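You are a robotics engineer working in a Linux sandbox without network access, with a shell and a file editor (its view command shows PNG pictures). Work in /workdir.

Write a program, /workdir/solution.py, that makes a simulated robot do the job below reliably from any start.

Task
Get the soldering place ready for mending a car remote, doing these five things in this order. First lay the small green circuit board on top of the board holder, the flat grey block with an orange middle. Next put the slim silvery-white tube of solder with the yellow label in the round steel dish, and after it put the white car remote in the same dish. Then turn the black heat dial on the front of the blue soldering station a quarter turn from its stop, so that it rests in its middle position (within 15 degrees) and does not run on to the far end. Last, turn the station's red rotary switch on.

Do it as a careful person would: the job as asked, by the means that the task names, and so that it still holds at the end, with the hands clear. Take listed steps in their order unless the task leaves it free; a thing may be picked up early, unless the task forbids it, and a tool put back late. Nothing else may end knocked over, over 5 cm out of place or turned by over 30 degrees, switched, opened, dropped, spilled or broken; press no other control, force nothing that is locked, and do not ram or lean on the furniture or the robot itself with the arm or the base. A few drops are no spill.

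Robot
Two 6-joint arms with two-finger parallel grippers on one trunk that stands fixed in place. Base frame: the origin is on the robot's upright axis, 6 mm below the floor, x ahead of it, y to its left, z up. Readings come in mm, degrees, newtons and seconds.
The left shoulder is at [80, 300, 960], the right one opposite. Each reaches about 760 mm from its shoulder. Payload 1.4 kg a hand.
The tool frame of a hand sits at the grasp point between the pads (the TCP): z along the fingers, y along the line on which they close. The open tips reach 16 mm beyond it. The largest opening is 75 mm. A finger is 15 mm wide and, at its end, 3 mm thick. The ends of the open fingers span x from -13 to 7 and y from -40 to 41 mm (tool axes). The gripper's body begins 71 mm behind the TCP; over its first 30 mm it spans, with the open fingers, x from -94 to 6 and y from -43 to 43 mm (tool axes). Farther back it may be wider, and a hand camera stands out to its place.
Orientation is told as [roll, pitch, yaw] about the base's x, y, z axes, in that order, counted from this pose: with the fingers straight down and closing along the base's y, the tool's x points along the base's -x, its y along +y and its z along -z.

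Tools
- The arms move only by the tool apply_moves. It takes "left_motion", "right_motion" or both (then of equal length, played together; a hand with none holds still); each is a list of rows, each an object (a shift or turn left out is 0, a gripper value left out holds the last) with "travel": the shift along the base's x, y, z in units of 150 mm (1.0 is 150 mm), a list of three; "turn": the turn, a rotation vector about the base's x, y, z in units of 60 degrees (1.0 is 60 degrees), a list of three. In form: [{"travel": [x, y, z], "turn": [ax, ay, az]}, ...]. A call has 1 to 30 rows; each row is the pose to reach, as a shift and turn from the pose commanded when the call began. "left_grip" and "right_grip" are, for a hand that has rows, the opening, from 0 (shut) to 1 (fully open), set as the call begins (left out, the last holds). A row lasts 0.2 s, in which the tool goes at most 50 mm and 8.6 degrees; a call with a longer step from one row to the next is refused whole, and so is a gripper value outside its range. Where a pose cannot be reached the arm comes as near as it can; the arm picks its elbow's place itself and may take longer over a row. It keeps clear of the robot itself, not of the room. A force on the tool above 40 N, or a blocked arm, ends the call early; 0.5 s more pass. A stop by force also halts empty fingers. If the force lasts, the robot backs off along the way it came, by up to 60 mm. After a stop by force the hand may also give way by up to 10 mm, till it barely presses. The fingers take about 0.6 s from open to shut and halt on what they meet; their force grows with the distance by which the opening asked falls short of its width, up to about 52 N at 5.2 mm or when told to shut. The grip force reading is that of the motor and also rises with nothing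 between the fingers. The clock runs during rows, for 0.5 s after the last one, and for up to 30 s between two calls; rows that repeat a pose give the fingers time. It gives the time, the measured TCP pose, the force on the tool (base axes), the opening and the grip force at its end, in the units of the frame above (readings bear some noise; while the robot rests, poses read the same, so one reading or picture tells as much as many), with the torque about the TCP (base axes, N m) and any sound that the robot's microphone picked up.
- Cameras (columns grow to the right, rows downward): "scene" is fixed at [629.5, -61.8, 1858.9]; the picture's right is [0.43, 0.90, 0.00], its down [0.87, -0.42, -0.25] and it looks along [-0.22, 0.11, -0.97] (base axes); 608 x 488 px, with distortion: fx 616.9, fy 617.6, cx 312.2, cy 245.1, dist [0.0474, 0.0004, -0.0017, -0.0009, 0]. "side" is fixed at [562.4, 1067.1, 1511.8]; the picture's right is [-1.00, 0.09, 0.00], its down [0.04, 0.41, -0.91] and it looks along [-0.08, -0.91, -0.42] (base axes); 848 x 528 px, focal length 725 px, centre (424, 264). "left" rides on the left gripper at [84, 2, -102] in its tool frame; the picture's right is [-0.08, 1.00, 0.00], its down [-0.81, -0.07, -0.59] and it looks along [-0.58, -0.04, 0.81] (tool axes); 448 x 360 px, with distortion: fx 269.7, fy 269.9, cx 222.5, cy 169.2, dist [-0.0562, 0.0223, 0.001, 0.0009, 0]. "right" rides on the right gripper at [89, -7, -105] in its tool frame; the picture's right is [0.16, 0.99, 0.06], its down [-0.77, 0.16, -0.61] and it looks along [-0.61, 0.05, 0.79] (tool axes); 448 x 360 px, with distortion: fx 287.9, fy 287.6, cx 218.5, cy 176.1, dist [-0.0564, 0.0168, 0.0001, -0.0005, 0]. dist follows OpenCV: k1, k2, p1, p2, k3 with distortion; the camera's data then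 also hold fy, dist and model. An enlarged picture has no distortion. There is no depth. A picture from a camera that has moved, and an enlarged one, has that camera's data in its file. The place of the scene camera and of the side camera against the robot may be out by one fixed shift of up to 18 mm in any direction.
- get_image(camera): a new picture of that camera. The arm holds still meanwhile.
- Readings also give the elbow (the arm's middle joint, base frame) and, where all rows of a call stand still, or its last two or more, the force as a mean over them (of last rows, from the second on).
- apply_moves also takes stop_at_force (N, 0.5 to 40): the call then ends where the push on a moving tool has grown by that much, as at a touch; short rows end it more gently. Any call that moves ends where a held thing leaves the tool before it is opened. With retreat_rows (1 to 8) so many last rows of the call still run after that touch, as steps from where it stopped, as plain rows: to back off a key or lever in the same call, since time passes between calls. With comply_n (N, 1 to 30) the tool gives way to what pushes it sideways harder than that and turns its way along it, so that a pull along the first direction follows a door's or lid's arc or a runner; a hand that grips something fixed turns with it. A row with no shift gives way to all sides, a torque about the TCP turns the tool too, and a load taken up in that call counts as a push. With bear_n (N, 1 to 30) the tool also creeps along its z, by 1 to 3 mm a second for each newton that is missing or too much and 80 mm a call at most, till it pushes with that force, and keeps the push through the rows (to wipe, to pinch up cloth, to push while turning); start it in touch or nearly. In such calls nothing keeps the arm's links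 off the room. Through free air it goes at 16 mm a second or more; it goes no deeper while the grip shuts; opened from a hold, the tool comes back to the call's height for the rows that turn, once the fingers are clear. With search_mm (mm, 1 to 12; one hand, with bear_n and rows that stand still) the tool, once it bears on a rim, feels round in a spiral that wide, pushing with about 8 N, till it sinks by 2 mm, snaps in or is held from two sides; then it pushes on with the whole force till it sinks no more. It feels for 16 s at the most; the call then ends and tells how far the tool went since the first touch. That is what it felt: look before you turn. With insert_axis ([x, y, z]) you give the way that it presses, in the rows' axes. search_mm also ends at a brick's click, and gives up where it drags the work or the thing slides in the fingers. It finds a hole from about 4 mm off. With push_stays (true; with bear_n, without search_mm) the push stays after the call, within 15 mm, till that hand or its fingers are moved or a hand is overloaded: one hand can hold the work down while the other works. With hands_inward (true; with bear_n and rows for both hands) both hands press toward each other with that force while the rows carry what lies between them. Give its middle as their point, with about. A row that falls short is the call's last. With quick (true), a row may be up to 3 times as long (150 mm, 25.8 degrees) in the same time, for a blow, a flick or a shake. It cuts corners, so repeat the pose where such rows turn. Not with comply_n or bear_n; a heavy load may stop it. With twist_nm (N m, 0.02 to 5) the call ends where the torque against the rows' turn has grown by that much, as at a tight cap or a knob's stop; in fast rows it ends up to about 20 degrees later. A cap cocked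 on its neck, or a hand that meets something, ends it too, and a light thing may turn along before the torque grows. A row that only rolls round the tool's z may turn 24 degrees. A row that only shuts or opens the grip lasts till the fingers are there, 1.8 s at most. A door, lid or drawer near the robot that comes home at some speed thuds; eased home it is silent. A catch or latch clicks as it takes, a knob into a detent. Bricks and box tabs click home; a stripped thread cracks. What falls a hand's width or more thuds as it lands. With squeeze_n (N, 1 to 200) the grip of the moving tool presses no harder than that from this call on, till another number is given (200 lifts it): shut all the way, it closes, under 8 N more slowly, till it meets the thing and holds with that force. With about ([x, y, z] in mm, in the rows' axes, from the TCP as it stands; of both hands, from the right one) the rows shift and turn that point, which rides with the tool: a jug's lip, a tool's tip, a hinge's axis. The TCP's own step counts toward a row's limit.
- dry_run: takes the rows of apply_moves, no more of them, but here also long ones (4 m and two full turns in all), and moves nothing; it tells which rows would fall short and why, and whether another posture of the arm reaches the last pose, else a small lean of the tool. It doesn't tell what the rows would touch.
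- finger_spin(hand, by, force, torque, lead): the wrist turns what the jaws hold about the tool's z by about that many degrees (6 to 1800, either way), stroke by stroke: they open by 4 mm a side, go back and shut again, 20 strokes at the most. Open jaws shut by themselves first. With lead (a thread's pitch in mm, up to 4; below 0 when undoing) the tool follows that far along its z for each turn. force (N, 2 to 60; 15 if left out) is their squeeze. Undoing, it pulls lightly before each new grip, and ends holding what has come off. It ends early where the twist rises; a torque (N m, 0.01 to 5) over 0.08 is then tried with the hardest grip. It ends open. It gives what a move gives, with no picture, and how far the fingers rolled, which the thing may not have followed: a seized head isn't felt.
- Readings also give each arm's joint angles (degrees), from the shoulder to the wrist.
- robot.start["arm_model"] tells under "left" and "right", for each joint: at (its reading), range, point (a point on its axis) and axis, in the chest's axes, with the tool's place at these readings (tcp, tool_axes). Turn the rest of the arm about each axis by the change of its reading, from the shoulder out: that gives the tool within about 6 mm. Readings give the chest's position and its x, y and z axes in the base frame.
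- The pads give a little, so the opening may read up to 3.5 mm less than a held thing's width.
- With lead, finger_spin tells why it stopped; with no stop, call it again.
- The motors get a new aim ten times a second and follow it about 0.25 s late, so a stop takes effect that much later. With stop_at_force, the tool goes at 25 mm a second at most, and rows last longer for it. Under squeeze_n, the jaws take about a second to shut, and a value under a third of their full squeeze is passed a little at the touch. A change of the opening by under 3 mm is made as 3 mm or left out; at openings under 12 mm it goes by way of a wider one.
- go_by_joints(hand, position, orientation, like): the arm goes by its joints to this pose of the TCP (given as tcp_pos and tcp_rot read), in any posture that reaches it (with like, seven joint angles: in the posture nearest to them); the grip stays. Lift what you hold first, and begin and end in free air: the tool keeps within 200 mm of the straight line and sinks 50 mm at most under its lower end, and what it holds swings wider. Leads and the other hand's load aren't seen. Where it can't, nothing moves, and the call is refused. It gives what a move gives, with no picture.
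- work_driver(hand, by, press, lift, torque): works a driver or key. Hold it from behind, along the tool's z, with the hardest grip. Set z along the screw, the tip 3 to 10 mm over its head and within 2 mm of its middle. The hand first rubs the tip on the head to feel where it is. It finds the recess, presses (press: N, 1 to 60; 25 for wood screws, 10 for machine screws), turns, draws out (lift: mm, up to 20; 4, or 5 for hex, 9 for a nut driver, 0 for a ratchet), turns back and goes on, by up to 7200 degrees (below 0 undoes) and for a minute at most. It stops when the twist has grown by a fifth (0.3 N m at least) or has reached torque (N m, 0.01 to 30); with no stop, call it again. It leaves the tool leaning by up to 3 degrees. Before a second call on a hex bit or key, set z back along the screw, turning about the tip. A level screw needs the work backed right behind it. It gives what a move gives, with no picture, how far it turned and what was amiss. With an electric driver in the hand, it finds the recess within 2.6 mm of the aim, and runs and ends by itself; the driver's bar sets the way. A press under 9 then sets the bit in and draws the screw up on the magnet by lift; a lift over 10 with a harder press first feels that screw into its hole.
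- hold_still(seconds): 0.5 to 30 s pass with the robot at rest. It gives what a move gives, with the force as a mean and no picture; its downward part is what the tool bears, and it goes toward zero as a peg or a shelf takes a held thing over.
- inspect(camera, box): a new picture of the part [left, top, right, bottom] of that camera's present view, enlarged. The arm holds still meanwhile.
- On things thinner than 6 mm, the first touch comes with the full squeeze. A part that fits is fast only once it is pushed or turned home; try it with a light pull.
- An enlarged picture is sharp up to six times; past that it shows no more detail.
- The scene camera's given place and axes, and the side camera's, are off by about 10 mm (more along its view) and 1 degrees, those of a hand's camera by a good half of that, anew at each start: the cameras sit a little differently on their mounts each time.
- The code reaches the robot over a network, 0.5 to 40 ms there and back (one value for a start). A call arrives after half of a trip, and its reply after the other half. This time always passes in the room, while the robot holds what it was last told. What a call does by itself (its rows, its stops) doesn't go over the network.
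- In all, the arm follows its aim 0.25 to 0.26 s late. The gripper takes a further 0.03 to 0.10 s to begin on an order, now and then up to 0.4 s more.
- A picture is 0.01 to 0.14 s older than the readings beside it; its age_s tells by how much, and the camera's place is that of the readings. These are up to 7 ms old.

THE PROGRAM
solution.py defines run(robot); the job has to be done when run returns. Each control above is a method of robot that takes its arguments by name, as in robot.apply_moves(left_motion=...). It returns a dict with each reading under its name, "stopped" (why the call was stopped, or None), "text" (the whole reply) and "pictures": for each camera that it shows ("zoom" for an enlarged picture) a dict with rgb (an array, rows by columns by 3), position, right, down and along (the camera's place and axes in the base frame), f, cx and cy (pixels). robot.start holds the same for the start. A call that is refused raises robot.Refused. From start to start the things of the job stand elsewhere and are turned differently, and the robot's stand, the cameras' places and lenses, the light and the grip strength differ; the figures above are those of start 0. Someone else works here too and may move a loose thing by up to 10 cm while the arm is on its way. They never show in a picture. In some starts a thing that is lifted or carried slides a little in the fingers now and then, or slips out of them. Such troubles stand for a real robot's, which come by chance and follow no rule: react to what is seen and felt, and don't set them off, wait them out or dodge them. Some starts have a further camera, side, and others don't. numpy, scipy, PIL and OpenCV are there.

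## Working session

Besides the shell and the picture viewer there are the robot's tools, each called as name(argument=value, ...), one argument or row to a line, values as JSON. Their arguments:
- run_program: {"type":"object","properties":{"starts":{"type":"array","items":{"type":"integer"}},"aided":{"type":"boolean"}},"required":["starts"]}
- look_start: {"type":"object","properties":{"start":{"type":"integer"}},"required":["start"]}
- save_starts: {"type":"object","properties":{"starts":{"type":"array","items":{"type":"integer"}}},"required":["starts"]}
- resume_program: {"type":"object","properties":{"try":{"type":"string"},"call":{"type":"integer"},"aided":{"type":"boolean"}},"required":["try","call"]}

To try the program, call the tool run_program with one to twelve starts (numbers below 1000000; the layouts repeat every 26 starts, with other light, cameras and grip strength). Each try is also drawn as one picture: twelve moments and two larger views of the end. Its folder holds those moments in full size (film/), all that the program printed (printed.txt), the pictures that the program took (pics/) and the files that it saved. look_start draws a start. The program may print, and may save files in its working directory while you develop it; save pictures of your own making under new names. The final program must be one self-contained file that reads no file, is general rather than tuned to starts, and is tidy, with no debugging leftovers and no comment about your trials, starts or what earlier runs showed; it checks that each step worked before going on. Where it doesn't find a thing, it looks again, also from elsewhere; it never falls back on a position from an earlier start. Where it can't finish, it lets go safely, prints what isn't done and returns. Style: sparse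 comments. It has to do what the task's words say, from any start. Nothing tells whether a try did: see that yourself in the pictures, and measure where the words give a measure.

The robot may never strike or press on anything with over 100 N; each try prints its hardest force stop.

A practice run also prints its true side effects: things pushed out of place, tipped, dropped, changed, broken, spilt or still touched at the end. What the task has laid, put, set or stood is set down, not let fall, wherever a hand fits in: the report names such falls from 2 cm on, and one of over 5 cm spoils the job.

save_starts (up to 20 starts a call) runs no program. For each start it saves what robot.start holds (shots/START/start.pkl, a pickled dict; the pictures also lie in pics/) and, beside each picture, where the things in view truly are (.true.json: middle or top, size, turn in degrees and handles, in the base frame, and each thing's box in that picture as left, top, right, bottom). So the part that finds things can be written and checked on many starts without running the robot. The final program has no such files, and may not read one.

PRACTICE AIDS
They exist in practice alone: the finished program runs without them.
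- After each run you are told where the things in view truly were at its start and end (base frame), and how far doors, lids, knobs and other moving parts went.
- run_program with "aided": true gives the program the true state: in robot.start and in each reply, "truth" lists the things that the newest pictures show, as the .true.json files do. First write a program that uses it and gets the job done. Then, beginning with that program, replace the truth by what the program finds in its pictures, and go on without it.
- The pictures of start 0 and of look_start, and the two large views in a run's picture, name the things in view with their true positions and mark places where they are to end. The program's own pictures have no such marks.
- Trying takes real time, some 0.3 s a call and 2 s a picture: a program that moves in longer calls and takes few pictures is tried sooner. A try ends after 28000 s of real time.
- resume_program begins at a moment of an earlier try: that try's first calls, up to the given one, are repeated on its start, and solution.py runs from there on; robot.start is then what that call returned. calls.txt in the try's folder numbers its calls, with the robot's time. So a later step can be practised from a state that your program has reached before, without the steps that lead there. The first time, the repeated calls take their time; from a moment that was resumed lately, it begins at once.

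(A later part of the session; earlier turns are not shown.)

```bash
cd /workdir && cat src/a_core.py src/b_room.py
```

```text
"""Gets the soldering place ready: board on holder, solder and remote in dish, dial to middle, switch on.

Lengths are in mm and angles in degrees. Arms and cameras are first calibrated against each other by
matching the bench's wood grain between their pictures; all later work is done in that common frame.
"""
import itertools
from collections import Counter, namedtuple

import cv2
import numpy as np
from scipy import ndimage
from scipy.optimize import least_squares, minimize
from scipy.spatial.transform import Rotation

SIDES = {"left": 1, "right": -1}
UP = np.array([0.0, 0.0, 1.0])
TOOL_DOWN = np.diag([-1.0, 1.0, -1.0])
UPPER_ARM, FOREARM, WRIST, HAND, FINGER_OFFSET, ELBOW_BEND = 264.0, 252.2, 74.0, 166.3, 44.0, 13.76
JOINT_LOW = np.array([-148.0, -88, 2, -88, 2, -118])
JOINT_HIGH = np.array([173.0, 118, 175, 88, 178, 118])
JOINT_LAG = np.array([0.17, 0.7, 0.42, 0.42, 0.22, 0.22])
JOINT_SLACK = np.array([0.05, 0.08, 0.08, 0.1, 0.1, 0.2])
JOINT_EASE = np.array([0.1, 0.12, 0.25, 0.45, 0.6, 0.0])
JOINT_STIFFNESS = np.array([80.0, 80, 80, 10, 10, 10])
SHOULDER_UP = np.array([0.0, -1, 0, 0, 0, 0])
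PARKED = np.array([-52.0, -7, 95, 76, 90, 0])
FULL_GAP, TIP = 75.0, 16.0
BENCH_GUESS = 900.0
WOOD_TINT = np.array([0.0, 0.145, 0.215])


class Trouble(Exception):
    """A step cannot be finished."""


# ---------------------------------------------------------------- geometry

def turn(vector):
    return Rotation.from_rotvec(np.array(vector, float), degrees=True).as_matrix()


def about(axis, angle):
    c, s = np.cos(np.radians(angle)), np.sin(np.radians(angle))
    k = "xyz".index(axis)
    i, j = (k + 1) % 3, (k + 2) % 3
    m = np.zeros(np.shape(angle) + (3, 3))
    m[..., k, k], m[..., i, i], m[..., j, j], m[..., i, j], m[..., j, i] = 1, c, c, -s, s
    return m


def turn_between(start, end):
    return Rotation.from_matrix(end @ start.T).as_rotvec(degrees=True)


def unit(vectors):
    return vectors / np.linalg.norm(vectors, axis=-1, keepdims=True)


def heading(angle):
    return about("z", angle)[..., 0]


def bearing(vector):
    return np.degrees(np.arctan2(vector[1], vector[0]))


def wrap(angle, period=360.0):
    return (angle + period / 2) % period - period / 2


def hand_axes(head, lean, roll=0.0, bank=0.0):
    """Tool axes with the fingers leaning from straight down toward the heading."""
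    return about("z", head) @ about("x", bank) @ about("y", -lean) @ TOOL_DOWN @ about("z", roll)


def arm_base(sign):
    return np.array([60.0, 300.0 * sign, 960.0])


def forward(sign, q):
    axes = about("z", -sign * q[..., 0])
    point = arm_base(sign) + 20 * axes[..., 0]
    for angle, length in ((q[..., 1], UPPER_ARM), (q[..., 2] - ELBOW_BEND, FOREARM), (q[..., 3] + ELBOW_BEND, WRIST)):
        axes = axes @ about("y", angle)
        point = point + length * axes[..., 2]
    axes = axes @ about("x", -sign * (q[..., 4] - 90)) @ about("z", -sign * q[..., 5])
    return point + axes @ [FINGER_OFFSET, 0, HAND], axes


def inverse(sign, point, axes):
    """Joint angles of one or many tool poses, and the reach that is left over."""
    x, z = axes[..., 0], axes[..., 2]
    wrist = point - FINGER_OFFSET * x - HAND * z - arm_base(sign)
    head = np.arctan2(wrist[..., 1], wrist[..., 0])
    c, s = np.cos(head), np.sin(head)
    pitch = np.arctan2(z[..., 0] * c + z[..., 1] * s, z[..., 2])
    out = np.hypot(wrist[..., 0], wrist[..., 1]) - 20 - WRIST * np.sin(pitch)
    up = wrist[..., 2] - WRIST * np.cos(pitch)
    span = np.hypot(out, up)
    bend = np.arccos(np.clip((span ** 2 - UPPER_ARM ** 2 - FOREARM ** 2) / (2 * UPPER_ARM * FOREARM), -1, 0.998))
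    shoulder = np.arctan2(out, up) - np.arctan2(FOREARM * np.sin(bend), UPPER_ARM + FOREARM * np.cos(bend))
    level = np.stack([np.cos(pitch) * c, np.cos(pitch) * s, -np.sin(pitch)], -1)
    roll = np.arctan2(np.sum(np.cross(level, x) * z, -1), np.sum(level * x, -1))
    swing = np.arcsin(np.clip(z[..., 1] * c - z[..., 0] * s, -1, 1))
    q = np.stack([-sign * head, shoulder, bend, wrap(pitch - shoulder - bend, 2 * np.pi), sign * swing, -sign * roll], -1)
    return np.degrees(q) + [0, 0, ELBOW_BEND, -ELBOW_BEND, 90, 0], UPPER_ARM + FOREARM - span


def joint_error(fit, q):
    """True minus read joint angles: fixed offsets, and sag that grows with the lever of the arm's weight."""
    wrist = 0.12 * np.sin(np.radians(q[..., 1] + q[..., 2] + q[..., 3]))
    elbow = wrist + 0.48 * np.sin(np.radians(q[..., 1] + q[..., 2] - ELBOW_BEND))
    shoulder = elbow + 0.78 * np.sin(np.radians(q[..., 1]))
    none = np.zeros_like(wrist)
    return fit[:6] + np.stack([none, fit[6] * shoulder, fit[7] * elbow, fit[8] * wrist, none, none], -1)


def true_pose(sign, fit, q, point, axes):
    read_point, read_axes = forward(sign, q)
    real_point, real_axes = forward(sign, q + joint_error(fit, q))
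    return point + real_point - read_point, real_axes @ read_axes.T @ axes


def between(start, end, step, angle):
    shift, twist = end[0] - start[0], turn_between(start[1], end[1])
    count = int(max(np.linalg.norm(shift) / step, np.linalg.norm(twist) / angle)) + 1
    return [(start[0] + shift * k / count, turn(twist * k / count) @ start[1]) for k in range(1, count)] + [end]


def box_corners(*spans):
    return np.array(list(itertools.product(*spans)), float)


# ---------------------------------------------------------------- pictures

class View:
    """An undistorted picture and its camera; axes holds right, down and along as columns."""

    def __init__(self, picture, enlarged=False):
        self.lens = np.array([[picture["f"], 0, picture["cx"]],
                              [0, picture.get("fy", picture["f"]), picture["cy"]], [0, 0, 1.0]])
        self.rgb = np.ascontiguousarray(picture["rgb"], np.uint8)
        self.size = np.array(self.rgb.shape[1::-1])
        if picture.get("dist") is not None:
            maps = cv2.initUndistortRectifyMap(self.lens, np.array(picture["dist"], float), None, self.lens,
                                               tuple(self.size), cv2.CV_32FC1)
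            self.rgb = cv2.remap(self.rgb, *maps, cv2.INTER_LINEAR, borderMode=cv2.BORDER_REPLICATE)
        self.enlarged, self.hidden = enlarged, np.zeros(self.rgb.shape[:2], bool)
        self.tone = self.wood = None
        self.place = np.array(picture["position"], float)
        self.axes = Rotation.from_matrix(np.c_[picture["right"], picture["down"], picture["along"]]).as_matrix()

    def moved(self, change):
        view = object.__new__(View)
        view.__dict__.update(self.__dict__, place=self.place + change[:3], axes=turn(change[3:6]) @ self.axes)
        return view

    def project(self, points):
        seen = (points - self.place) @ self.axes @ self.lens.T
        return seen[..., :2] / np.maximum(seen[..., 2:], 1e-3)

    def shows(self, points, border=2):
        pixels = self.project(points)
        return np.all((pixels > border) & (pixels < self.size - 1 - border), -1)

    def rays(self, pixels):
        return np.insert(np.asarray(pixels, float), 2, 1, -1) @ np.linalg.inv(self.lens).T @ self.axes.T

    def pixels(self):
        return np.dstack(np.meshgrid(*map(np.arange, self.size)))

    def steep(self):
        return unit(self.rays(self.pixels()))[..., 2] < -0.28

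    def on_level(self, pixels, height):
        rays = self.rays(pixels)
        return self.place + rays * (height - self.place[2]) / rays[..., 2:]

    def plan(self, image, corner, shape, cell):
        """The image laid onto a level plane (rows along x, columns along y), and where it reaches."""
        warp = self.lens @ self.axes.T @ np.c_[[0, cell, 0], [cell, 0, 0], corner - self.place]
        flags = cv2.INTER_LINEAR | cv2.WARP_INVERSE_MAP
        inside = cv2.warpPerspective(np.full(image.shape[:2], 255, np.uint8), warp, shape[::-1], flags=flags) == 255
        ahead = warp[2, 0] * np.arange(shape[1]) + warp[2, 1] * np.arange(shape[0])[:, None] + warp[2, 2] > 0
        return cv2.warpPerspective(image, warp, shape[::-1], flags=flags), inside & ahead


def blur(image, sigma):
    return cv2.GaussianBlur(image.astype(np.float32), (0, 0), sigma)


def disc(radius):
    size = 2 * max(int(round(radius)), 1) + 1
    return cv2.getStructuringElement(cv2.MORPH_ELLIPSE, (size, size))


def morph(mask, operation, radius):
    return cv2.morphologyEx(mask.astype(np.uint8), operation, disc(radius)) > 0


def largest(mask):
    parts, _ = ndimage.label(mask)
    return parts == np.bincount(parts.ravel(), mask.ravel()).argmax()


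def tones(rgb, sigma=1.0):
    """Log brightness, log red over green and log green over blue."""
    logs = np.log(blur(rgb, sigma) + 4)
    return np.dstack([logs.mean(2), logs[..., 0] - logs[..., 1], logs[..., 1] - logs[..., 2]])


def wood_mask(tone, wood):
    off = tone - wood
    return (np.hypot(off[..., 1], off[..., 2]) < 0.14) & (off[..., 0] > -0.8) & (off[..., 0] < 0.45)


def grain(brightness, mask, fine, coarse):
    """Band-passed texture of even contrast within the mask."""
    weight = mask.astype(np.float32)

    def smooth(image, sigma):
        return blur(image * weight, sigma) / np.maximum(blur(weight, sigma), 1e-3)

    band = smooth(brightness, fine) - smooth(brightness, coarse)
    band -= smooth(band, coarse)
    return weight * band / np.sqrt(smooth(band * band, 2 * coarse) + 0.004 ** 2)


class GrainMap:
    """The bench's wood grain as the scene camera sees it; places a hand camera by matching its picture."""

    CORNER, SHAPE, PATCH = np.array([280.0, -600.0]), (640, 1120), 360

    def __init__(self, views, height):
        self.height = height
        middle = np.zeros(self.SHAPE, bool)
        middle[180:460, 200:950] = True
        self.texture, count = np.zeros(self.SHAPE + (2,), np.float32), np.zeros(self.SHAPE, np.float32)
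        plans = [view.plan(tones(view.rgb), np.r_[self.CORNER, height], self.SHAPE, 1.0) for view in views]
        self.wood = np.median(np.concatenate([tone[inside & middle] for tone, inside in plans]), 0)
        for tone, inside in plans:
            mask = morph(morph(inside & wood_mask(tone, self.wood), cv2.MORPH_CLOSE, 1), cv2.MORPH_ERODE, 3)
            self.texture += np.dstack([grain(tone[..., 0], mask, 2.3, 8), grain(tone[..., 0], mask, 1.0, 5)])
            count += mask
        self.texture = np.dstack([self.texture / np.maximum(count, 1)[..., None], count > 0]).astype(np.float32)

    def cut(self, corner, count, cell):
        start = corner[:2] - self.CORNER
        return cv2.warpAffine(self.texture, np.array([[cell, 0, start[1]], [0, cell, start[0]]]), (count, count),
                              flags=cv2.INTER_LINEAR | cv2.WARP_INVERSE_MAP)

    def wood_in(self, view, tone):
        """The wood's tone in a hand camera's view."""
        pixels = view.pixels()[view.steep()]
        spots = (view.on_level(pixels, self.height)[:, :2] - self.CORNER).T
        samples = tone[view.steep()][ndimage.map_coordinates(self.texture[..., 2], spots, order=0) > 0]
        if len(samples) < 3000:
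            return self.wood
        warmth = samples[:, 1] + samples[:, 2]
        return np.median(samples[warmth > np.percentile(warmth, 80) - 0.17], 0)

    def balance(self, view):
        """Gives the view its wood mask, and tones without colour cast and told against the wood nearby."""
        tone = tones(view.rgb)
        wood = self.wood if view.enlarged else self.wood_in(view, tone)
        view.wood = morph(wood_mask(tone, wood), cv2.MORPH_CLOSE, 1)
        mask = morph(view.wood, cv2.MORPH_ERODE, 3)
        tone = tone - wood
        tone[..., 0] -= blur(tone[..., 0] * mask, 25) / (blur(mask, 25) + 0.01)
        view.tone = tone + WOOD_TINT * np.clip((wood[1] + wood[2]) / WOOD_TINT.sum(), 1, 2) ** 0.5
        return view

    def locate(self, view, wide):
        """The view at its true place and bench points that it matched, or None."""
        mask = morph(view.wood & view.steep() & ~view.hidden, cv2.MORPH_ERODE, 3)
        image = np.dstack([tones(view.rgb, 0.6)[..., 0], mask]).astype(np.float32)
        corner = np.r_[view.place[:2] + 160 * heading(bearing(view.axes[:, 2]))[:2] - self.PATCH / 2, self.height]
        found = [self.align(view, image, corner, guess, 0) for guess in self.guesses(view, image, corner, wide)]
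        best = max(found, key=lambda f: f[1] * np.sqrt(len(f[2])))
        change, likeness, points = self.align(view, image, corner, best[0], 1)
        self.last = best[1], likeness, len(points)  #DEV
        if best[1] < 0.55 or likeness < 0.4 or len(points) < 2500:
            return None
        return view.moved(change), points[np.random.default_rng(0).choice(len(points), 24)]

    def guesses(self, view, image, corner, wide):
        count, reach = self.PATCH // 3, 22 if wide else 5
        texture = self.cut(corner - 3 * reach, count + 2 * reach, 3.0)[..., 0].copy()
        angles = np.arange(-7.5, 8, 2.5) if wide else [-1.5, 0, 1.5]
        found = []
        for change in itertools.product([0.0], [0.0], [-18, -6, 6, 18] if wide else [0], angles, angles, angles):
            change = np.array(change)
            if np.linalg.norm(change[3:]) > 9.5:
                continue
            seen, inside = view.moved(change).plan(image, corner, (count, count), 3.0)
            inside &= seen[..., 1] > 0.99
            score = cv2.matchTemplate(texture, grain(seen[..., 0], inside, 0.8, 8 / 3), cv2.TM_CCORR)
            change[:2] = 3 * (np.array(np.unravel_index(score.argmax(), score.shape)) - reach)
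            found.append((score.max() / np.sqrt(inside.sum() + 100), change))
        return [change for _, change in sorted(found, key=lambda f: -f[0])[:8 if wide else 3]]

    def align(self, view, image, corner, change, level):
        cell, fine, coarse = ((3.0, 2.4, 8), (1.5, 1.3, 5))[level]
        count = int(self.PATCH / cell)
        known = self.cut(corner, count, cell)
        prior = np.diag([0.025] * 3 + [0.25] * 3)
        for _ in range(15):
            moved = view.moved(change)
            seen, mask = moved.plan(image, corner, (count, count), cell)
            mask &= (seen[..., 1] > 0.99) & (known[..., 2] > 0.99)
            seen = grain(seen[..., 0], mask, fine / cell, coarse / cell)
            mask = morph(mask, cv2.MORPH_ERODE, 1)
            points = corner + cell * np.insert(np.argwhere(mask), 2, 0, 1)
            if len(points) * cell ** 2 < 2000:
                return change, 0.0, points
            slope = np.dstack(np.gradient((seen + known[..., level]) / 2, cell))[mask]
            ray = points - moved.place
            slope = np.c_[slope, -np.sum(slope * ray[:, :2], 1) / ray[:, 2]]
            jacobian = np.c_[slope, np.radians(np.cross(ray, slope))]
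            error = (seen - known[..., level])[mask]
            weighted = jacobian.T / (1 + error ** 2)
            change = change + 1.4 * np.linalg.solve(weighted @ jacobian + prior, weighted @ error - prior @ change)
        return change, np.corrcoef(seen[mask], known[..., level][mask])[0, 1], points




# ---------------------------------------------------------------- clearance

def finger_balls(gap):
    """Balls (x, y, z, radius in tool axes) that cover both fingers."""
    slices = [(14, -5, 4, 1.7, 3), (8, -9.5, 4, 2.3, 3), (0, -16, 3.5, 3, 4), (-9, -22, 3, 4, 4), (-19, -30, 2, 5.2, 4),
              (-32, -42, 0, 7.5, 4), (-50, -84, -4, 11, 6)]
    return np.array([[x, side * (gap / 2 + radius), z, radius] for z, low, high, radius, count in slices
                     for x in np.linspace(low, high, count) for side in (-1, 1)])


def body_balls(mount):
    """Balls that cover the gripper's plate, its motors and the camera on its rod."""
    camera = mount.place - 17 * mount.axes[:, 2]
    balls = [[x, y, -73, 10] for x in np.linspace(-87, -1, 5) for y in np.linspace(-34, 34, 4)]
    balls += [[-FINGER_OFFSET, 0, z, 30] for z in (-100, -125, -150, -175)] + [[-80, 0, -96, 16]]
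    return np.array(balls + [[x, camera[1], camera[2], 7] for x in np.linspace(0, camera[0] - 20, 6)] + [[*camera, 16.5]])


class Room:
    """What stands on the bench, as named upright blocks: a map of distances to the ground plan, and a top."""

    CELL = 2.0
    CORNER, SHAPE = np.array([100.0, -760.0]), (450, 760)

    def __init__(self, bench):
        self.bench, self.blocks = bench, {}
        self.front = np.zeros(2)

    def draw(self, outline):
        cells = np.round(8 * (outline[:, 1::-1] - self.CORNER[::-1]) / self.CELL).astype(np.int32)
        return cv2.fillConvexPoly(np.zeros(self.SHAPE, np.uint8), cv2.convexHull(cells), 1, shift=3) > 0

    def depth(self, mask):
        return self.CELL * np.minimum(cv2.distanceTransform(mask.astype(np.uint8), cv2.DIST_L2, 5), 1e3)

    def put(self, name, mask, top):
        self.blocks[name] = self.depth(~mask) - self.depth(mask), top

    def enter(self, thing):
        hull = thing.hull()
        self.put(thing.name, self.draw(hull), hull[:, 2].max())
        if thing.hollow:
            self.put(thing.name, self.draw(hull) & (self.blocks[thing.name][0] > -7), hull[:, 2].max())

    def read(self, view, known=()):
        """Finds the bench's front edge and takes each unknown thing to be about as high as it is wide."""
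        layers = np.dstack([tones(view.rgb), view.wood]).astype(np.float32)
        layers, seen = view.plan(layers, np.r_[self.CORNER, self.bench], self.SHAPE, self.CELL)
        wood = seen & (layers[..., 3] > 0.5)
        top = largest(morph(morph(wood, cv2.MORPH_CLOSE, 3), cv2.MORPH_OPEN, 6))
        self.find_front(top)
        dark = blur(layers[..., 0] * top, 70) / (blur(top, 70) + 1e-6) - layers[..., 0]
        yellow = blur(layers[..., 2] - layers[..., 1], 1.5)
        inland = self.inland(self.CORNER + self.CELL * np.moveaxis(np.indices(self.SHAPE), 0, -1))
        strange = seen & (inland > 16) & (~wood | (dark > 0.33) | (yellow > np.median(yellow[top]) + 0.08))
        unseen, vacant = ~seen & (inland > 70), inland > 0
        for thing in known:
            hull = thing.hull()
            height = np.ptp(hull[:, 2])
            self.enter(thing)
            strange &= ~morph(self.draw(view.on_level(view.project(hull), self.bench)), cv2.MORPH_DILATE, 3 + height / 8)
            unseen &= self.blocks[thing.name][0] > 2 * height
            vacant &= self.blocks[thing.name][0] > 100
        strange = morph(strange | unseen, cv2.MORPH_CLOSE, 6)
        for name, least, height in (("leads", 4, 5), ("small things", 22, 38), ("large things", 52, 70), ("machines", 120, 185)):
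            if name == "machines":  # their polished walls mirror the wood
                strange |= vacant & (self.depth(self.depth(~strange) < 60) > 59)
            strange &= self.depth(self.depth(strange) < least / 2) < 0.7 * least
            self.put(name, strange, self.bench + height)

    def find_front(self, top):
        columns = np.flatnonzero(top.any(0))
        x, y = (self.CORNER + self.CELL * np.c_[top.argmax(0)[columns], columns]).T
        lines = [np.polyfit(y[[i, j]], x[[i, j]], 1) for i, j in itertools.combinations(range(0, len(x), 25), 2)]
        self.front = max(lines, key=lambda line: np.sum(np.abs(np.polyval(line, y) - x) < 4) * (abs(line[0]) < 0.4))

    def inland(self, points):
        return points[..., 0] - np.polyval(self.front, points[..., 1])

    def distance(self, points, without=()):
        nearest = np.full(points.shape[:-1], 1e3) if "bench" in without else points[..., 2] - self.bench
        cells = np.round((points[..., :2] - self.CORNER) / self.CELL).astype(int)
        cells = np.ravel_multi_index((cells[..., 0], cells[..., 1]), self.SHAPE, mode="clip")
        for name, (distances, top) in self.blocks.items():
            if name not in without:
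                nearest = np.minimum(nearest, block_distance(distances.ravel()[cells], points[..., 2] - top))
        return nearest

    def clearance(self, arm, point, axes, gap, touching=(), without=()):
        """The hand's least distance from the room; fingers and load may meet the blocks named in touching."""
        middles, radii = arm.balls(point, axes, gap)
        fine = radii < 6
        return np.minimum((self.distance(middles[..., fine, :], (*touching, *without)) - radii[fine]).min(-1),
                          (self.distance(middles[..., ~fine, :], without) - radii[~fine]).min(-1))


def block_distance(aside, above):
    return np.where((aside > 0) & (above > 0), np.hypot(aside, above), np.maximum(aside, above))
```

```bash
cd /workdir && cat src/c_arm.py
```

```text
# ---------------------------------------------------------------- arms

class Arm:
    """One arm, moved by true poses. fit: 6 joint offsets, 3 sags, the camera's shift and turn on its mount."""

    def __init__(self, robot, side):
        self.robot, self.side, self.sign = robot, side, SIDES[side]
        self.fit, self.shift = np.zeros(15), np.zeros(3)
        self.lags = JOINT_LAG.copy()
        self.load = np.zeros((0, 4))
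        self.parked, self.adrift, self.caution = False, False, 0.0
        self.read(robot.start)
        self.command = point, axes = self.reading
        self.mount = View(robot.start["pictures"][side])
        self.mount.place, self.mount.axes = (self.mount.place - point) @ axes, axes.T @ self.mount.axes

    def read(self, reply):
        side = self.side
        angles = Rotation.from_euler("xyz", reply[side + "_tcp_rot"], degrees=True)
        self.reading = np.array(reply[side + "_tcp_pos"], float), angles.as_matrix() @ TOOL_DOWN
        self.q = np.delete(np.array(reply[side + "_joint angles"], float), 2)
        self.gap = reply[side + "_finger_gap"]

    def pose(self):
        point, axes = true_pose(self.sign, self.fit, self.q, *self.reading)
        return point + self.shift, axes

    def joints(self, point, axes):
        """The joint readings at a true pose."""
        q = inverse(self.sign, point - self.shift, axes)[0]
        return q - joint_error(self.fit, q - self.fit[:6])

    def lead(self):
        return inverse(self.sign, *self.command)[0] - self.joints(*self.pose())

    def reaches(self, point, axes, spare=4.0, margin=3.0):
        q = self.joints(point, axes)
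        within = np.all((q > JOINT_LOW + margin) & (q < JOINT_HIGH - margin), -1) & (q[..., 2] > ELBOW_BEND + 6)
        return within & (inverse(self.sign, point - self.shift, axes)[1] > spare)

    def balls(self, point, axes, gap):
        """Middles and radii of balls that cover fingers, load, hand and wrist at one or many poses."""
        balls = np.r_[finger_balls(gap), self.load, body_balls(self.mount)]
        middles = point[..., None, :] + balls[:, :3] @ np.swapaxes(axes, -1, -2)
        wrist = point - FINGER_OFFSET * axes[..., 0] - HAND * axes[..., 2]
        across = unit(np.cross(UP, wrist - arm_base(self.sign)))
        outer = unit(np.cross(axes[..., 2], across))
        motors = np.stack([wrist + 35 * outer, wrist + 65 * outer, wrist - WRIST * np.cross(across, outer)], -2)
        return np.concatenate([middles, motors], -2), np.r_[balls[:, 3], 35, 37, 42]

    def play(self, path, gap=None, **options):
        """Runs through commanded joint angles, one row each. False if the robot cut the motion short."""
        poses = [forward(self.sign, np.clip(q, JOINT_LOW + 0.5, JOINT_HIGH - 0.5)) for q in path]
        rows = [row for start, end in zip([self.command] + poses, poses) for row in between(start, end, 48, 8.4)]
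        if gap is not None:
            options[self.side + "_grip"] = float(np.clip(gap / FULL_GAP, 0, 1))
        self.parked = False
        for first in range(0, len(rows), 30):
            part = rows[first:first + 30]
            options[self.side + "_motion"] = [{"travel": ((point - self.command[0]) / 150).tolist(),
                                               "turn": (turn_between(self.command[1], axes) / 60).tolist()}
                                              for point, axes in part]
            reply = self.robot.apply_moves(**options)
            self.read(reply)
            if reply["stopped"] or "out of reach" in reply["text"]:
                self.command, self.adrift = self.reading, True
                return False
            self.command = part[-1]
        return True

    def follow(self, path, **options):
        """Runs through wanted joint readings, leading each moving joint by the lag that its friction causes."""
        last, held = self.joints(*self.pose()), inverse(self.sign, *self.command)[0]
        way, rows = np.zeros(6), []
        for q in path:
            moving = np.abs(q - last) > JOINT_SLACK
            way, last = np.where(moving, np.sign(q - last), way), np.where(moving, q, last)
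            rows.append(np.where(way == 0, held, q + way * self.lags))
        return self.play(rows + rows[-1:], **options)

    def glide(self, *poses, step=20.0, **options):
        """Straight lines through true poses."""
        starts = [self.pose()] + list(poses)
        rows = [row for start, end in zip(starts, poses) for row in between(start, end, step, min(step, 7.0))]
        return self.follow([self.joints(*row) for row in rows], **options)

    def lead_for(self, force):
        """How far the soft joints must be led for the tool to push with a force."""
        levers = (forward(self.sign, self.q + np.degrees(1e-3) * np.eye(6))[0] - forward(self.sign, self.q)[0])
        return np.degrees(levers @ force / JOINT_STIFFNESS)

    def haul(self, way, lift=0.0, step=20.0):
        """Drags a load along a way, lifting with some force; each step keeps the push that the last one needed."""
        point, axes = self.pose()
        if lift and not self.play(inverse(self.sign, *self.command)[0] + np.outer([0.4, 0.8, 1], self.lead_for(lift * UP))):
            return False
        goals = between((point, axes), (point + way, axes), step, 1.0)
        for goal in goals + goals[-1:] * 3:
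            if np.linalg.norm((point + way - self.pose()[0])[:2]) < 3 or np.linalg.norm((self.command[0] - self.reading[0])[:2]) > 45:
                break
            change = (self.joints(*goal) - self.joints(*self.pose())) / max(np.linalg.norm(goal[0] - self.pose()[0]) / step, 1)
            if not self.play(inverse(self.sign, *self.command)[0] + np.outer(np.linspace(0.2, 1, 5), change)):
                return False
            print('      haul', (self.pose()[0] - point).round(), (self.command[0] - self.reading[0]).round(), self.gap)  #DEV
        return True

    def rise(self, height, **options):
        point, axes = self.pose()
        if self.reaches(point + height * UP, axes, 1, 1):
            return self.glide((point + height * UP, axes), step=12, **options)
        angle = np.degrees(height / np.linalg.norm(point - arm_base(self.sign)))
        return self.follow(self.joints(point, axes) + np.linspace(0, angle, 6)[1:, None] * SHOULDER_UP, **options)

    def swing(self, angle):
        """Turns the folded arm about its base, where it is clear of the bench."""
        return self.follow(np.linspace(self.q, np.r_[angle, PARKED[1:]], int(abs(angle - self.q[0]) / 8) + 2)[1:])

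    def travel(self, room, point, axes, gap=None, margin=16.0):
        """By the joints to a true pose, with the shoulder raised wherever the way is not clear."""
        if self.adrift:
            self.rise(40)
            self.anchor()
        end = inverse(self.sign, point, axes)[0]
        if self.parked and not self.swing(end[0]):
            return False
        start = inverse(self.sign, *self.pose())[0]
        points, frames = forward(self.sign, np.linspace(start, end, 11))
        count = 10 * max(np.linalg.norm(np.diff(points, axis=0), axis=1).max() / 32,
                         max(np.linalg.norm(turn_between(a, b)) for a, b in zip(frames, frames[1:])) / 7.5)
        path, lifts = np.linspace(start, end, int(count) + 2), np.arange(26.0)
        clear = room.clearance(self, *forward(self.sign, path[:, None] + lifts[:, None] * SHOULDER_UP), max(self.gap, gap or 0))
        taper = 6.0 * np.arange(len(path))
        needed = np.minimum(margin + self.caution, np.minimum(clear[0, 0] + taper, clear[-1, 0] + taper[::-1]))
        lift = ndimage.maximum_filter1d(lifts[(np.minimum(clear, needed[:, None]) - 0.1 * lifts).argmax(1)], 3)
        lift = np.minimum(np.maximum.accumulate(lift), np.maximum.accumulate(lift[::-1])[::-1])
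        if lift.max() > 8: print('   travel lift', lift.max(), 'clear', clear[np.arange(len(path)), lift.astype(int)].min().round())  #DEV
        path = self.joints(*forward(self.sign, np.r_[path + lift[:, None] * SHOULDER_UP, [end]]))
        if not self.follow(np.r_[path[:1], path], gap=gap):
            self.caution += 50.0 * (self.gap > 5)
            return False
        if np.any(np.abs(self.lead()) > 2.5 * JOINT_LAG + 0.5):
            print('   strayed', self.lead())  #DEV
            self.anchor()
            return self.glide((point, axes))
        return True

    def settle(self, point, axes, within=1.0, tries=4):
        """Nudges the joints, the light ones first, until friction no longer keeps the tool off the point."""
        for _ in range(tries):
            now, error, lead = self.joints(*self.pose()), point - self.pose()[0], self.lead()
            if np.linalg.norm(error) > 4: print('      settle', error.round(1))  #DEV
            if np.linalg.norm(error) < within:
                break
            levers = (forward(self.sign, now + np.diag(JOINT_EASE))[0] - forward(self.sign, now)[0]).T
            change = JOINT_EASE * (levers.T @ np.linalg.solve(levers @ levers.T + 0.05 * np.eye(3), error))
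            way = np.sign(change)
            nudged = change + way * np.maximum(way * lead, 0.6 * self.lags)
            self.play([now + np.where(np.abs(change) > 0.7 * JOINT_SLACK, nudged, lead)] * 2)

    def grip(self, gap, rows=3, **options):
        return self.play([inverse(self.sign, *self.command)[0]] * rows, gap=gap, **options)

    def relax(self):
        """Takes the push out of the joints."""
        self.play([self.joints(*self.pose())])

    def anchor(self):
        """In free air: makes the commanded pose known exactly."""
        point, axes = self.reading
        angles = Rotation.from_matrix(axes @ TOOL_DOWN).as_euler("xyz", degrees=True)
        self.adrift = False
        try:
            self.read(self.robot.go_by_joints(hand=self.side, position=point.tolist(), orientation=angles.tolist(),
                                              like=np.insert(self.q, 2, 0).tolist()))
            self.command = point, axes
        except self.robot.Refused:
            print('   anchor refused')  #DEV
            self.command = self.reading

    def park(self, room):
        if self.parked:
            return
        self.shift = np.zeros(3)
        for _ in range(3):
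            if self.pose()[0][2] < room.bench + 80:
                self.rise(room.bench + 100 - self.pose()[0][2])
            if self.travel(room, *forward(self.sign, np.r_[self.q[0], PARKED[1:]]), margin=35) and self.swing(PARKED[0]):
                break
        self.anchor()
        self.parked = True
```

```bash
cd /workdir && cat src/d_rig.py src/dev.py
```

```text
# ---------------------------------------------------------------- calibration

FINGERTIPS = np.array([[4.5, -39.4, 15.0], [4.5, 39.4, 15.0]])
SURVEY_POSES = [(440, 230, 0), (430, 330, -55), (520, 210, 25), (420, 70, 65), (560, 130, -15), (450, 170, -60)]


class Rig:
    """The robot with its arms and cameras in one calibrated frame."""

    SCENE_SPREAD = np.r_[9, 9, 22, [0.8] * 3, 9]
    ARM_SPREAD = np.r_[1.4, 1.2, 1.2, 2.2, 1.6, 1.6, [0.7] * 3, 5, 3.5, 6, [0.4] * 3]

    def __init__(self, robot):
        self.robot = robot
        self.arms = [Arm(robot, side) for side in SIDES]
        self.overview = View(robot.start["pictures"]["scene"])
        self.scene_fit = np.zeros(7)
        self.matches, self.tips = [], {}
        self.tiles, self.map = [], None

    @property
    def bench(self):
        return BENCH_GUESS + self.scene_fit[6]

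    def picture(self, camera, box=None):
        if box is None:
            return View(self.robot.get_image(camera=camera)["pictures"][camera])
        return View(self.robot.inspect(camera=camera, box=[int(edge) for edge in box])["pictures"]["zoom"], True)

    def scene_view(self, point=None, radius=0.0):
        scene = self.overview.moved(self.scene_fit)
        box = np.r_[0, 0, scene.size] if point is None else box_around(scene, point, radius)
        return self.map.balance(self.picture("scene", box).moved(self.scene_fit))

    def scene_tiles(self):
        size = self.overview.size
        corners = [size * start for start in itertools.product([0, 0.45], repeat=2)]
        return [self.picture("scene", np.r_[corner, corner + 0.55 * size]) for corner in corners]

    def mounted(self, arm, view):
        """The view, put where the arm's camera is now."""
        mount, view = arm.mount.moved(arm.fit[9:]), view.moved(np.zeros(6))
        point, axes = arm.pose()
        view.place, view.axes = point + axes @ mount.place, axes @ mount.axes
        return view

    def hand_view(self, arm, point=None, radius=0.0):
        box = None if point is None else box_around(self.mounted(arm, arm.mount), point, radius)
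        view = self.mounted(arm, self.picture(arm.side, box))
        view.hidden = finger_mask(view, arm, 2.0 if arm in self.tips else 7.0)
        return self.map.balance(view)

    def placed_view(self, arm):
        """A hand picture that also renews the arm's calibration where the grain can be matched."""
        view = self.hand_view(arm)
        placed = self.match(arm, view, False)
        if placed is None:
            return view
        self.adjust([arm], False)
        arm.shift = np.zeros(3)
        view, tool = self.mounted(arm, view), arm.pose()[0]
        arm.shift = np.clip(placed.place + placed.axes @ view.axes.T @ (tool - view.place) - tool, -2, 2)
        return self.mounted(arm, view)

    def match(self, arm, view, wide):
        found = self.map.locate(view, wide)
        if found is None: print('   match', arm.side, wide, np.round(getattr(self.map, 'last', 0), 2), found and np.r_[found[0].place - view.place, turn_between(view.axes, found[0].axes)].round(1))  #DEV
        if found is None:
            return None
        placed, points = found
        pixels = placed.project(points)
        tool = placed.axes @ view.axes.T @ (arm.pose()[0] - view.place)
        wobbles = [np.r_[0.7 * axis, 0, 0, 0] for axis in np.eye(3)]
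        wobbles += [np.r_[tool - turn(0.22 * axis) @ tool, 0.22 * axis] for axis in np.eye(3)]
        spread = np.array([(placed.moved(wobble).project(points) - pixels).ravel() for wobble in wobbles])
        weight = np.linalg.inv(np.linalg.cholesky(spread.T @ spread + 0.6 ** 2 * np.eye(pixels.size)))
        in_scene = self.overview.moved(self.scene_fit).project(points)
        self.matches.append((arm, arm.q, arm.reading, pixels, in_scene, weight))
        return placed

    def adjust(self, arms, with_scene):
        """Least squares over all matches for the arms' errors and, if asked, the scene camera and bench height."""
        def split(values):
            return (values[-7:] if with_scene else self.scene_fit), dict(zip(arms, values[:15 * len(arms)].reshape(-1, 15)))

        def errors(values):
            scene_fit, fits = split(values)
            scene = self.overview.moved(scene_fit)
            mounts = {arm: arm.mount.moved(fit[9:]) for arm, fit in fits.items()}
            parts = [scene_fit / self.SCENE_SPREAD] + [fit / self.ARM_SPREAD for fit in fits.values()]
            parts += [(mounts[arm].project(FINGERTIPS) - self.tips[arm]).ravel() / 0.5 for arm in arms if arm in self.tips]
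            for arm, q, reading, pixels, in_scene, weight in self.matches:
                if arm in fits:
                    point, axes = true_pose(arm.sign, fits[arm], q, *reading)
                    points = scene.on_level(in_scene, BENCH_GUESS + scene_fit[6])
                    error = weight @ (mounts[arm].project((points - point) @ axes) - pixels).ravel()
                    parts.append(error / (1 + error @ error / 60) ** 0.25)
            return np.concatenate(parts)

        start = np.concatenate([arm.fit for arm in arms] + [self.scene_fit] * with_scene)
        self.scene_fit, fits = split(least_squares(errors, start, method="lm", ftol=1e-5).x)
        for arm, fit in fits.items():
            arm.fit = fit

    def survey_poses(self, arm):
        for x, y, aside in SURVEY_POSES:
            point = np.array([x, y * arm.sign, self.bench + 120])
            axes = hand_axes(bearing(point - arm_base(arm.sign)) + aside * arm.sign, np.arange(5.0, 60, 2))
            usable = arm.reaches(point, axes, 10, 5)
            if usable.any():
                yield point, axes[usable.argmax()]

    def redraw_map(self):
        self.map = GrainMap([tile.moved(self.scene_fit) for tile in self.tiles], self.bench)

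    def calibrate(self):
        room = Room(self.bench)
        for arm in self.arms:
            arm.park(room)
        self.tiles = self.scene_tiles()
        self.redraw_map()
        room.read(self.scene_view())
        for arm in self.arms:
            views, matched = [], 0
            for pose in self.survey_poses(arm):
                arm.travel(room, *pose, gap=FULL_GAP, margin=40)
                views.append(self.hand_view(arm))
                if (matched >= 2 and self.match(arm, views[-1], False)) or self.match(arm, views[-1], True):
                    matched += 1
                    self.adjust(self.arms, True)
                    self.redraw_map()
            arm.park(room)
            if matched < 2:
                raise Trouble(f"the {arm.side} hand's camera does not recognise the bench")
            tips = find_fingertips(views, arm.mount)
            if tips is not None:
                self.tips[arm] = tips
        self.adjust(self.arms, True)
        self.redraw_map()
        print('scene', self.scene_fit.round(1), len(self.tips))  #DEV


def box_around(view, point, radius):
    half = radius * view.lens[0, 0] / np.linalg.norm(point - view.place) / view.size[1]
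    half = view.size * np.clip(half, 0.085, 0.49)
    middle = np.clip(view.project(point), half, view.size - half)
    return np.r_[middle - half, middle + half]


def finger_mask(view, arm, margin):
    """The pixels that the fingers, their plate and their load hide in their own camera."""
    point, axes = arm.pose()
    fingers, body = finger_balls(arm.gap), body_balls(arm.mount)
    levels = np.unique(fingers[:, 2])
    groups = [fingers[np.isin(fingers[:, 2], pair) & (side * fingers[:, 1] > 0)]
              for pair in zip(levels, levels[1:]) for side in (-1, 1)] + [body[body[:, 2] > -80], arm.load]
    ring = heading(np.arange(0.0, 360, 45)) @ view.axes.T
    mask = np.zeros(view.rgb.shape[:2], np.uint8)
    for balls in filter(len, groups):
        rim = point + balls[:, None, :3] @ axes.T + (balls[:, None, 3:] + margin) * ring
        cv2.fillConvexPoly(mask, cv2.convexHull(np.round(view.project(rim.reshape(-1, 3))).astype(np.int32)), 1)
    return mask > 0


def find_fingertips(views, mount):
    """Pixels of the open fingers' ends, which stay dark in all views while the bench behind them changes."""
    bright = np.percentile([view.rgb[..., 0] / np.percentile(view.rgb[..., 0], 70) for view in views], 65, axis=0)
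    bright = cv2.resize(blur(bright, 0.5), None, fx=4, fy=4, interpolation=cv2.INTER_CUBIC)
    expected = mount.project(FINGERTIPS)
    outward = np.cross(np.r_[expected[1] - expected[0], 0], UP)[:2]
    outward /= np.linalg.norm(outward)
    pixels = (np.dstack(np.meshgrid(*map(np.arange, bright.shape[::-1]))) - 1.5) / 4
    tips = []
    for guess in expected:
        near = np.linalg.norm(pixels - guess + 15 * outward, axis=2) < 50
        finger = pixels[largest(near & morph(bright < np.percentile(bright[near], [2, 55]).mean(), cv2.MORPH_OPEN, 3))]
        tips.append(finger[finger @ outward > np.max(finger @ outward) - 3].mean(0))
    off = tips - expected
    return np.array(tips) if np.abs(off).max() < 32 and abs((off[0] - off[1]) @ outward) < 5 else None




# DEV harness
import pickle, time
np.set_printoptions(suppress=True, linewidth=200, precision=2)
class Rec:
    def __init__(s, robot):
        s.r = robot; s.start = robot.start; s.Refused = robot.Refused; s.log = [('start', {}, robot.start)]
        s.truth = {t['name']: t for t in robot.start.get('truth', [])}
    def __getattr__(s, name):
        def call(**kw):
            o = getattr(s.r, name)(**kw)
            s.log.append((name, pickle.loads(pickle.dumps(kw)), o))
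            s.truth.update({t['name']: t for t in o.get('truth') or []})
            extra = [l for l in o['text'].split('\n') if not l.startswith(('left_', 'right_', 'time', 'chest', 'stops so far', 'stopped in')) and 'joints allow' not in l]
            if name not in ('inspect', 'get_image') and (extra or o['stopped']): print('  !!', len(s.log) - 1, (o['stopped'] or '')[:90], *extra)
            return o
        return call
class _P(pickle.Pickler):
    def persistent_id(s, o):
        if isinstance(o, Rec): return 'ROBOT'
        n = getattr(o, '__name__', None) if callable(o) else None
        if isinstance(n, str) and globals().get(n) is o and getattr(o, '__module__', None) == Rec.__module__: return n
def checkpoint(robot, state, tag=''):
    print('checkpoint', tag, len(robot.log) - 1)
    _P(open(f'ckpt_{tag}.pkl', 'wb')).dump(state)
def restore(robot, path):
    class U(pickle.Unpickler):
        def persistent_load(s, n): return robot if n == 'ROBOT' else globals()[n]
    return U(open(path, 'rb')).load()
_main = globals().get('experiment') or run
def run(robot):
    rec = Rec(robot); t0 = time.process_time()
    try: _main(rec)
    except Exception:
        import traceback; print('CRASH', traceback.format_exc()[-700:])
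    finally:
        pickle.dump(rec.log, open('log.pkl', 'wb')); print('cpu', round(time.process_time() - t0))
        print('\n' * 3000)
```

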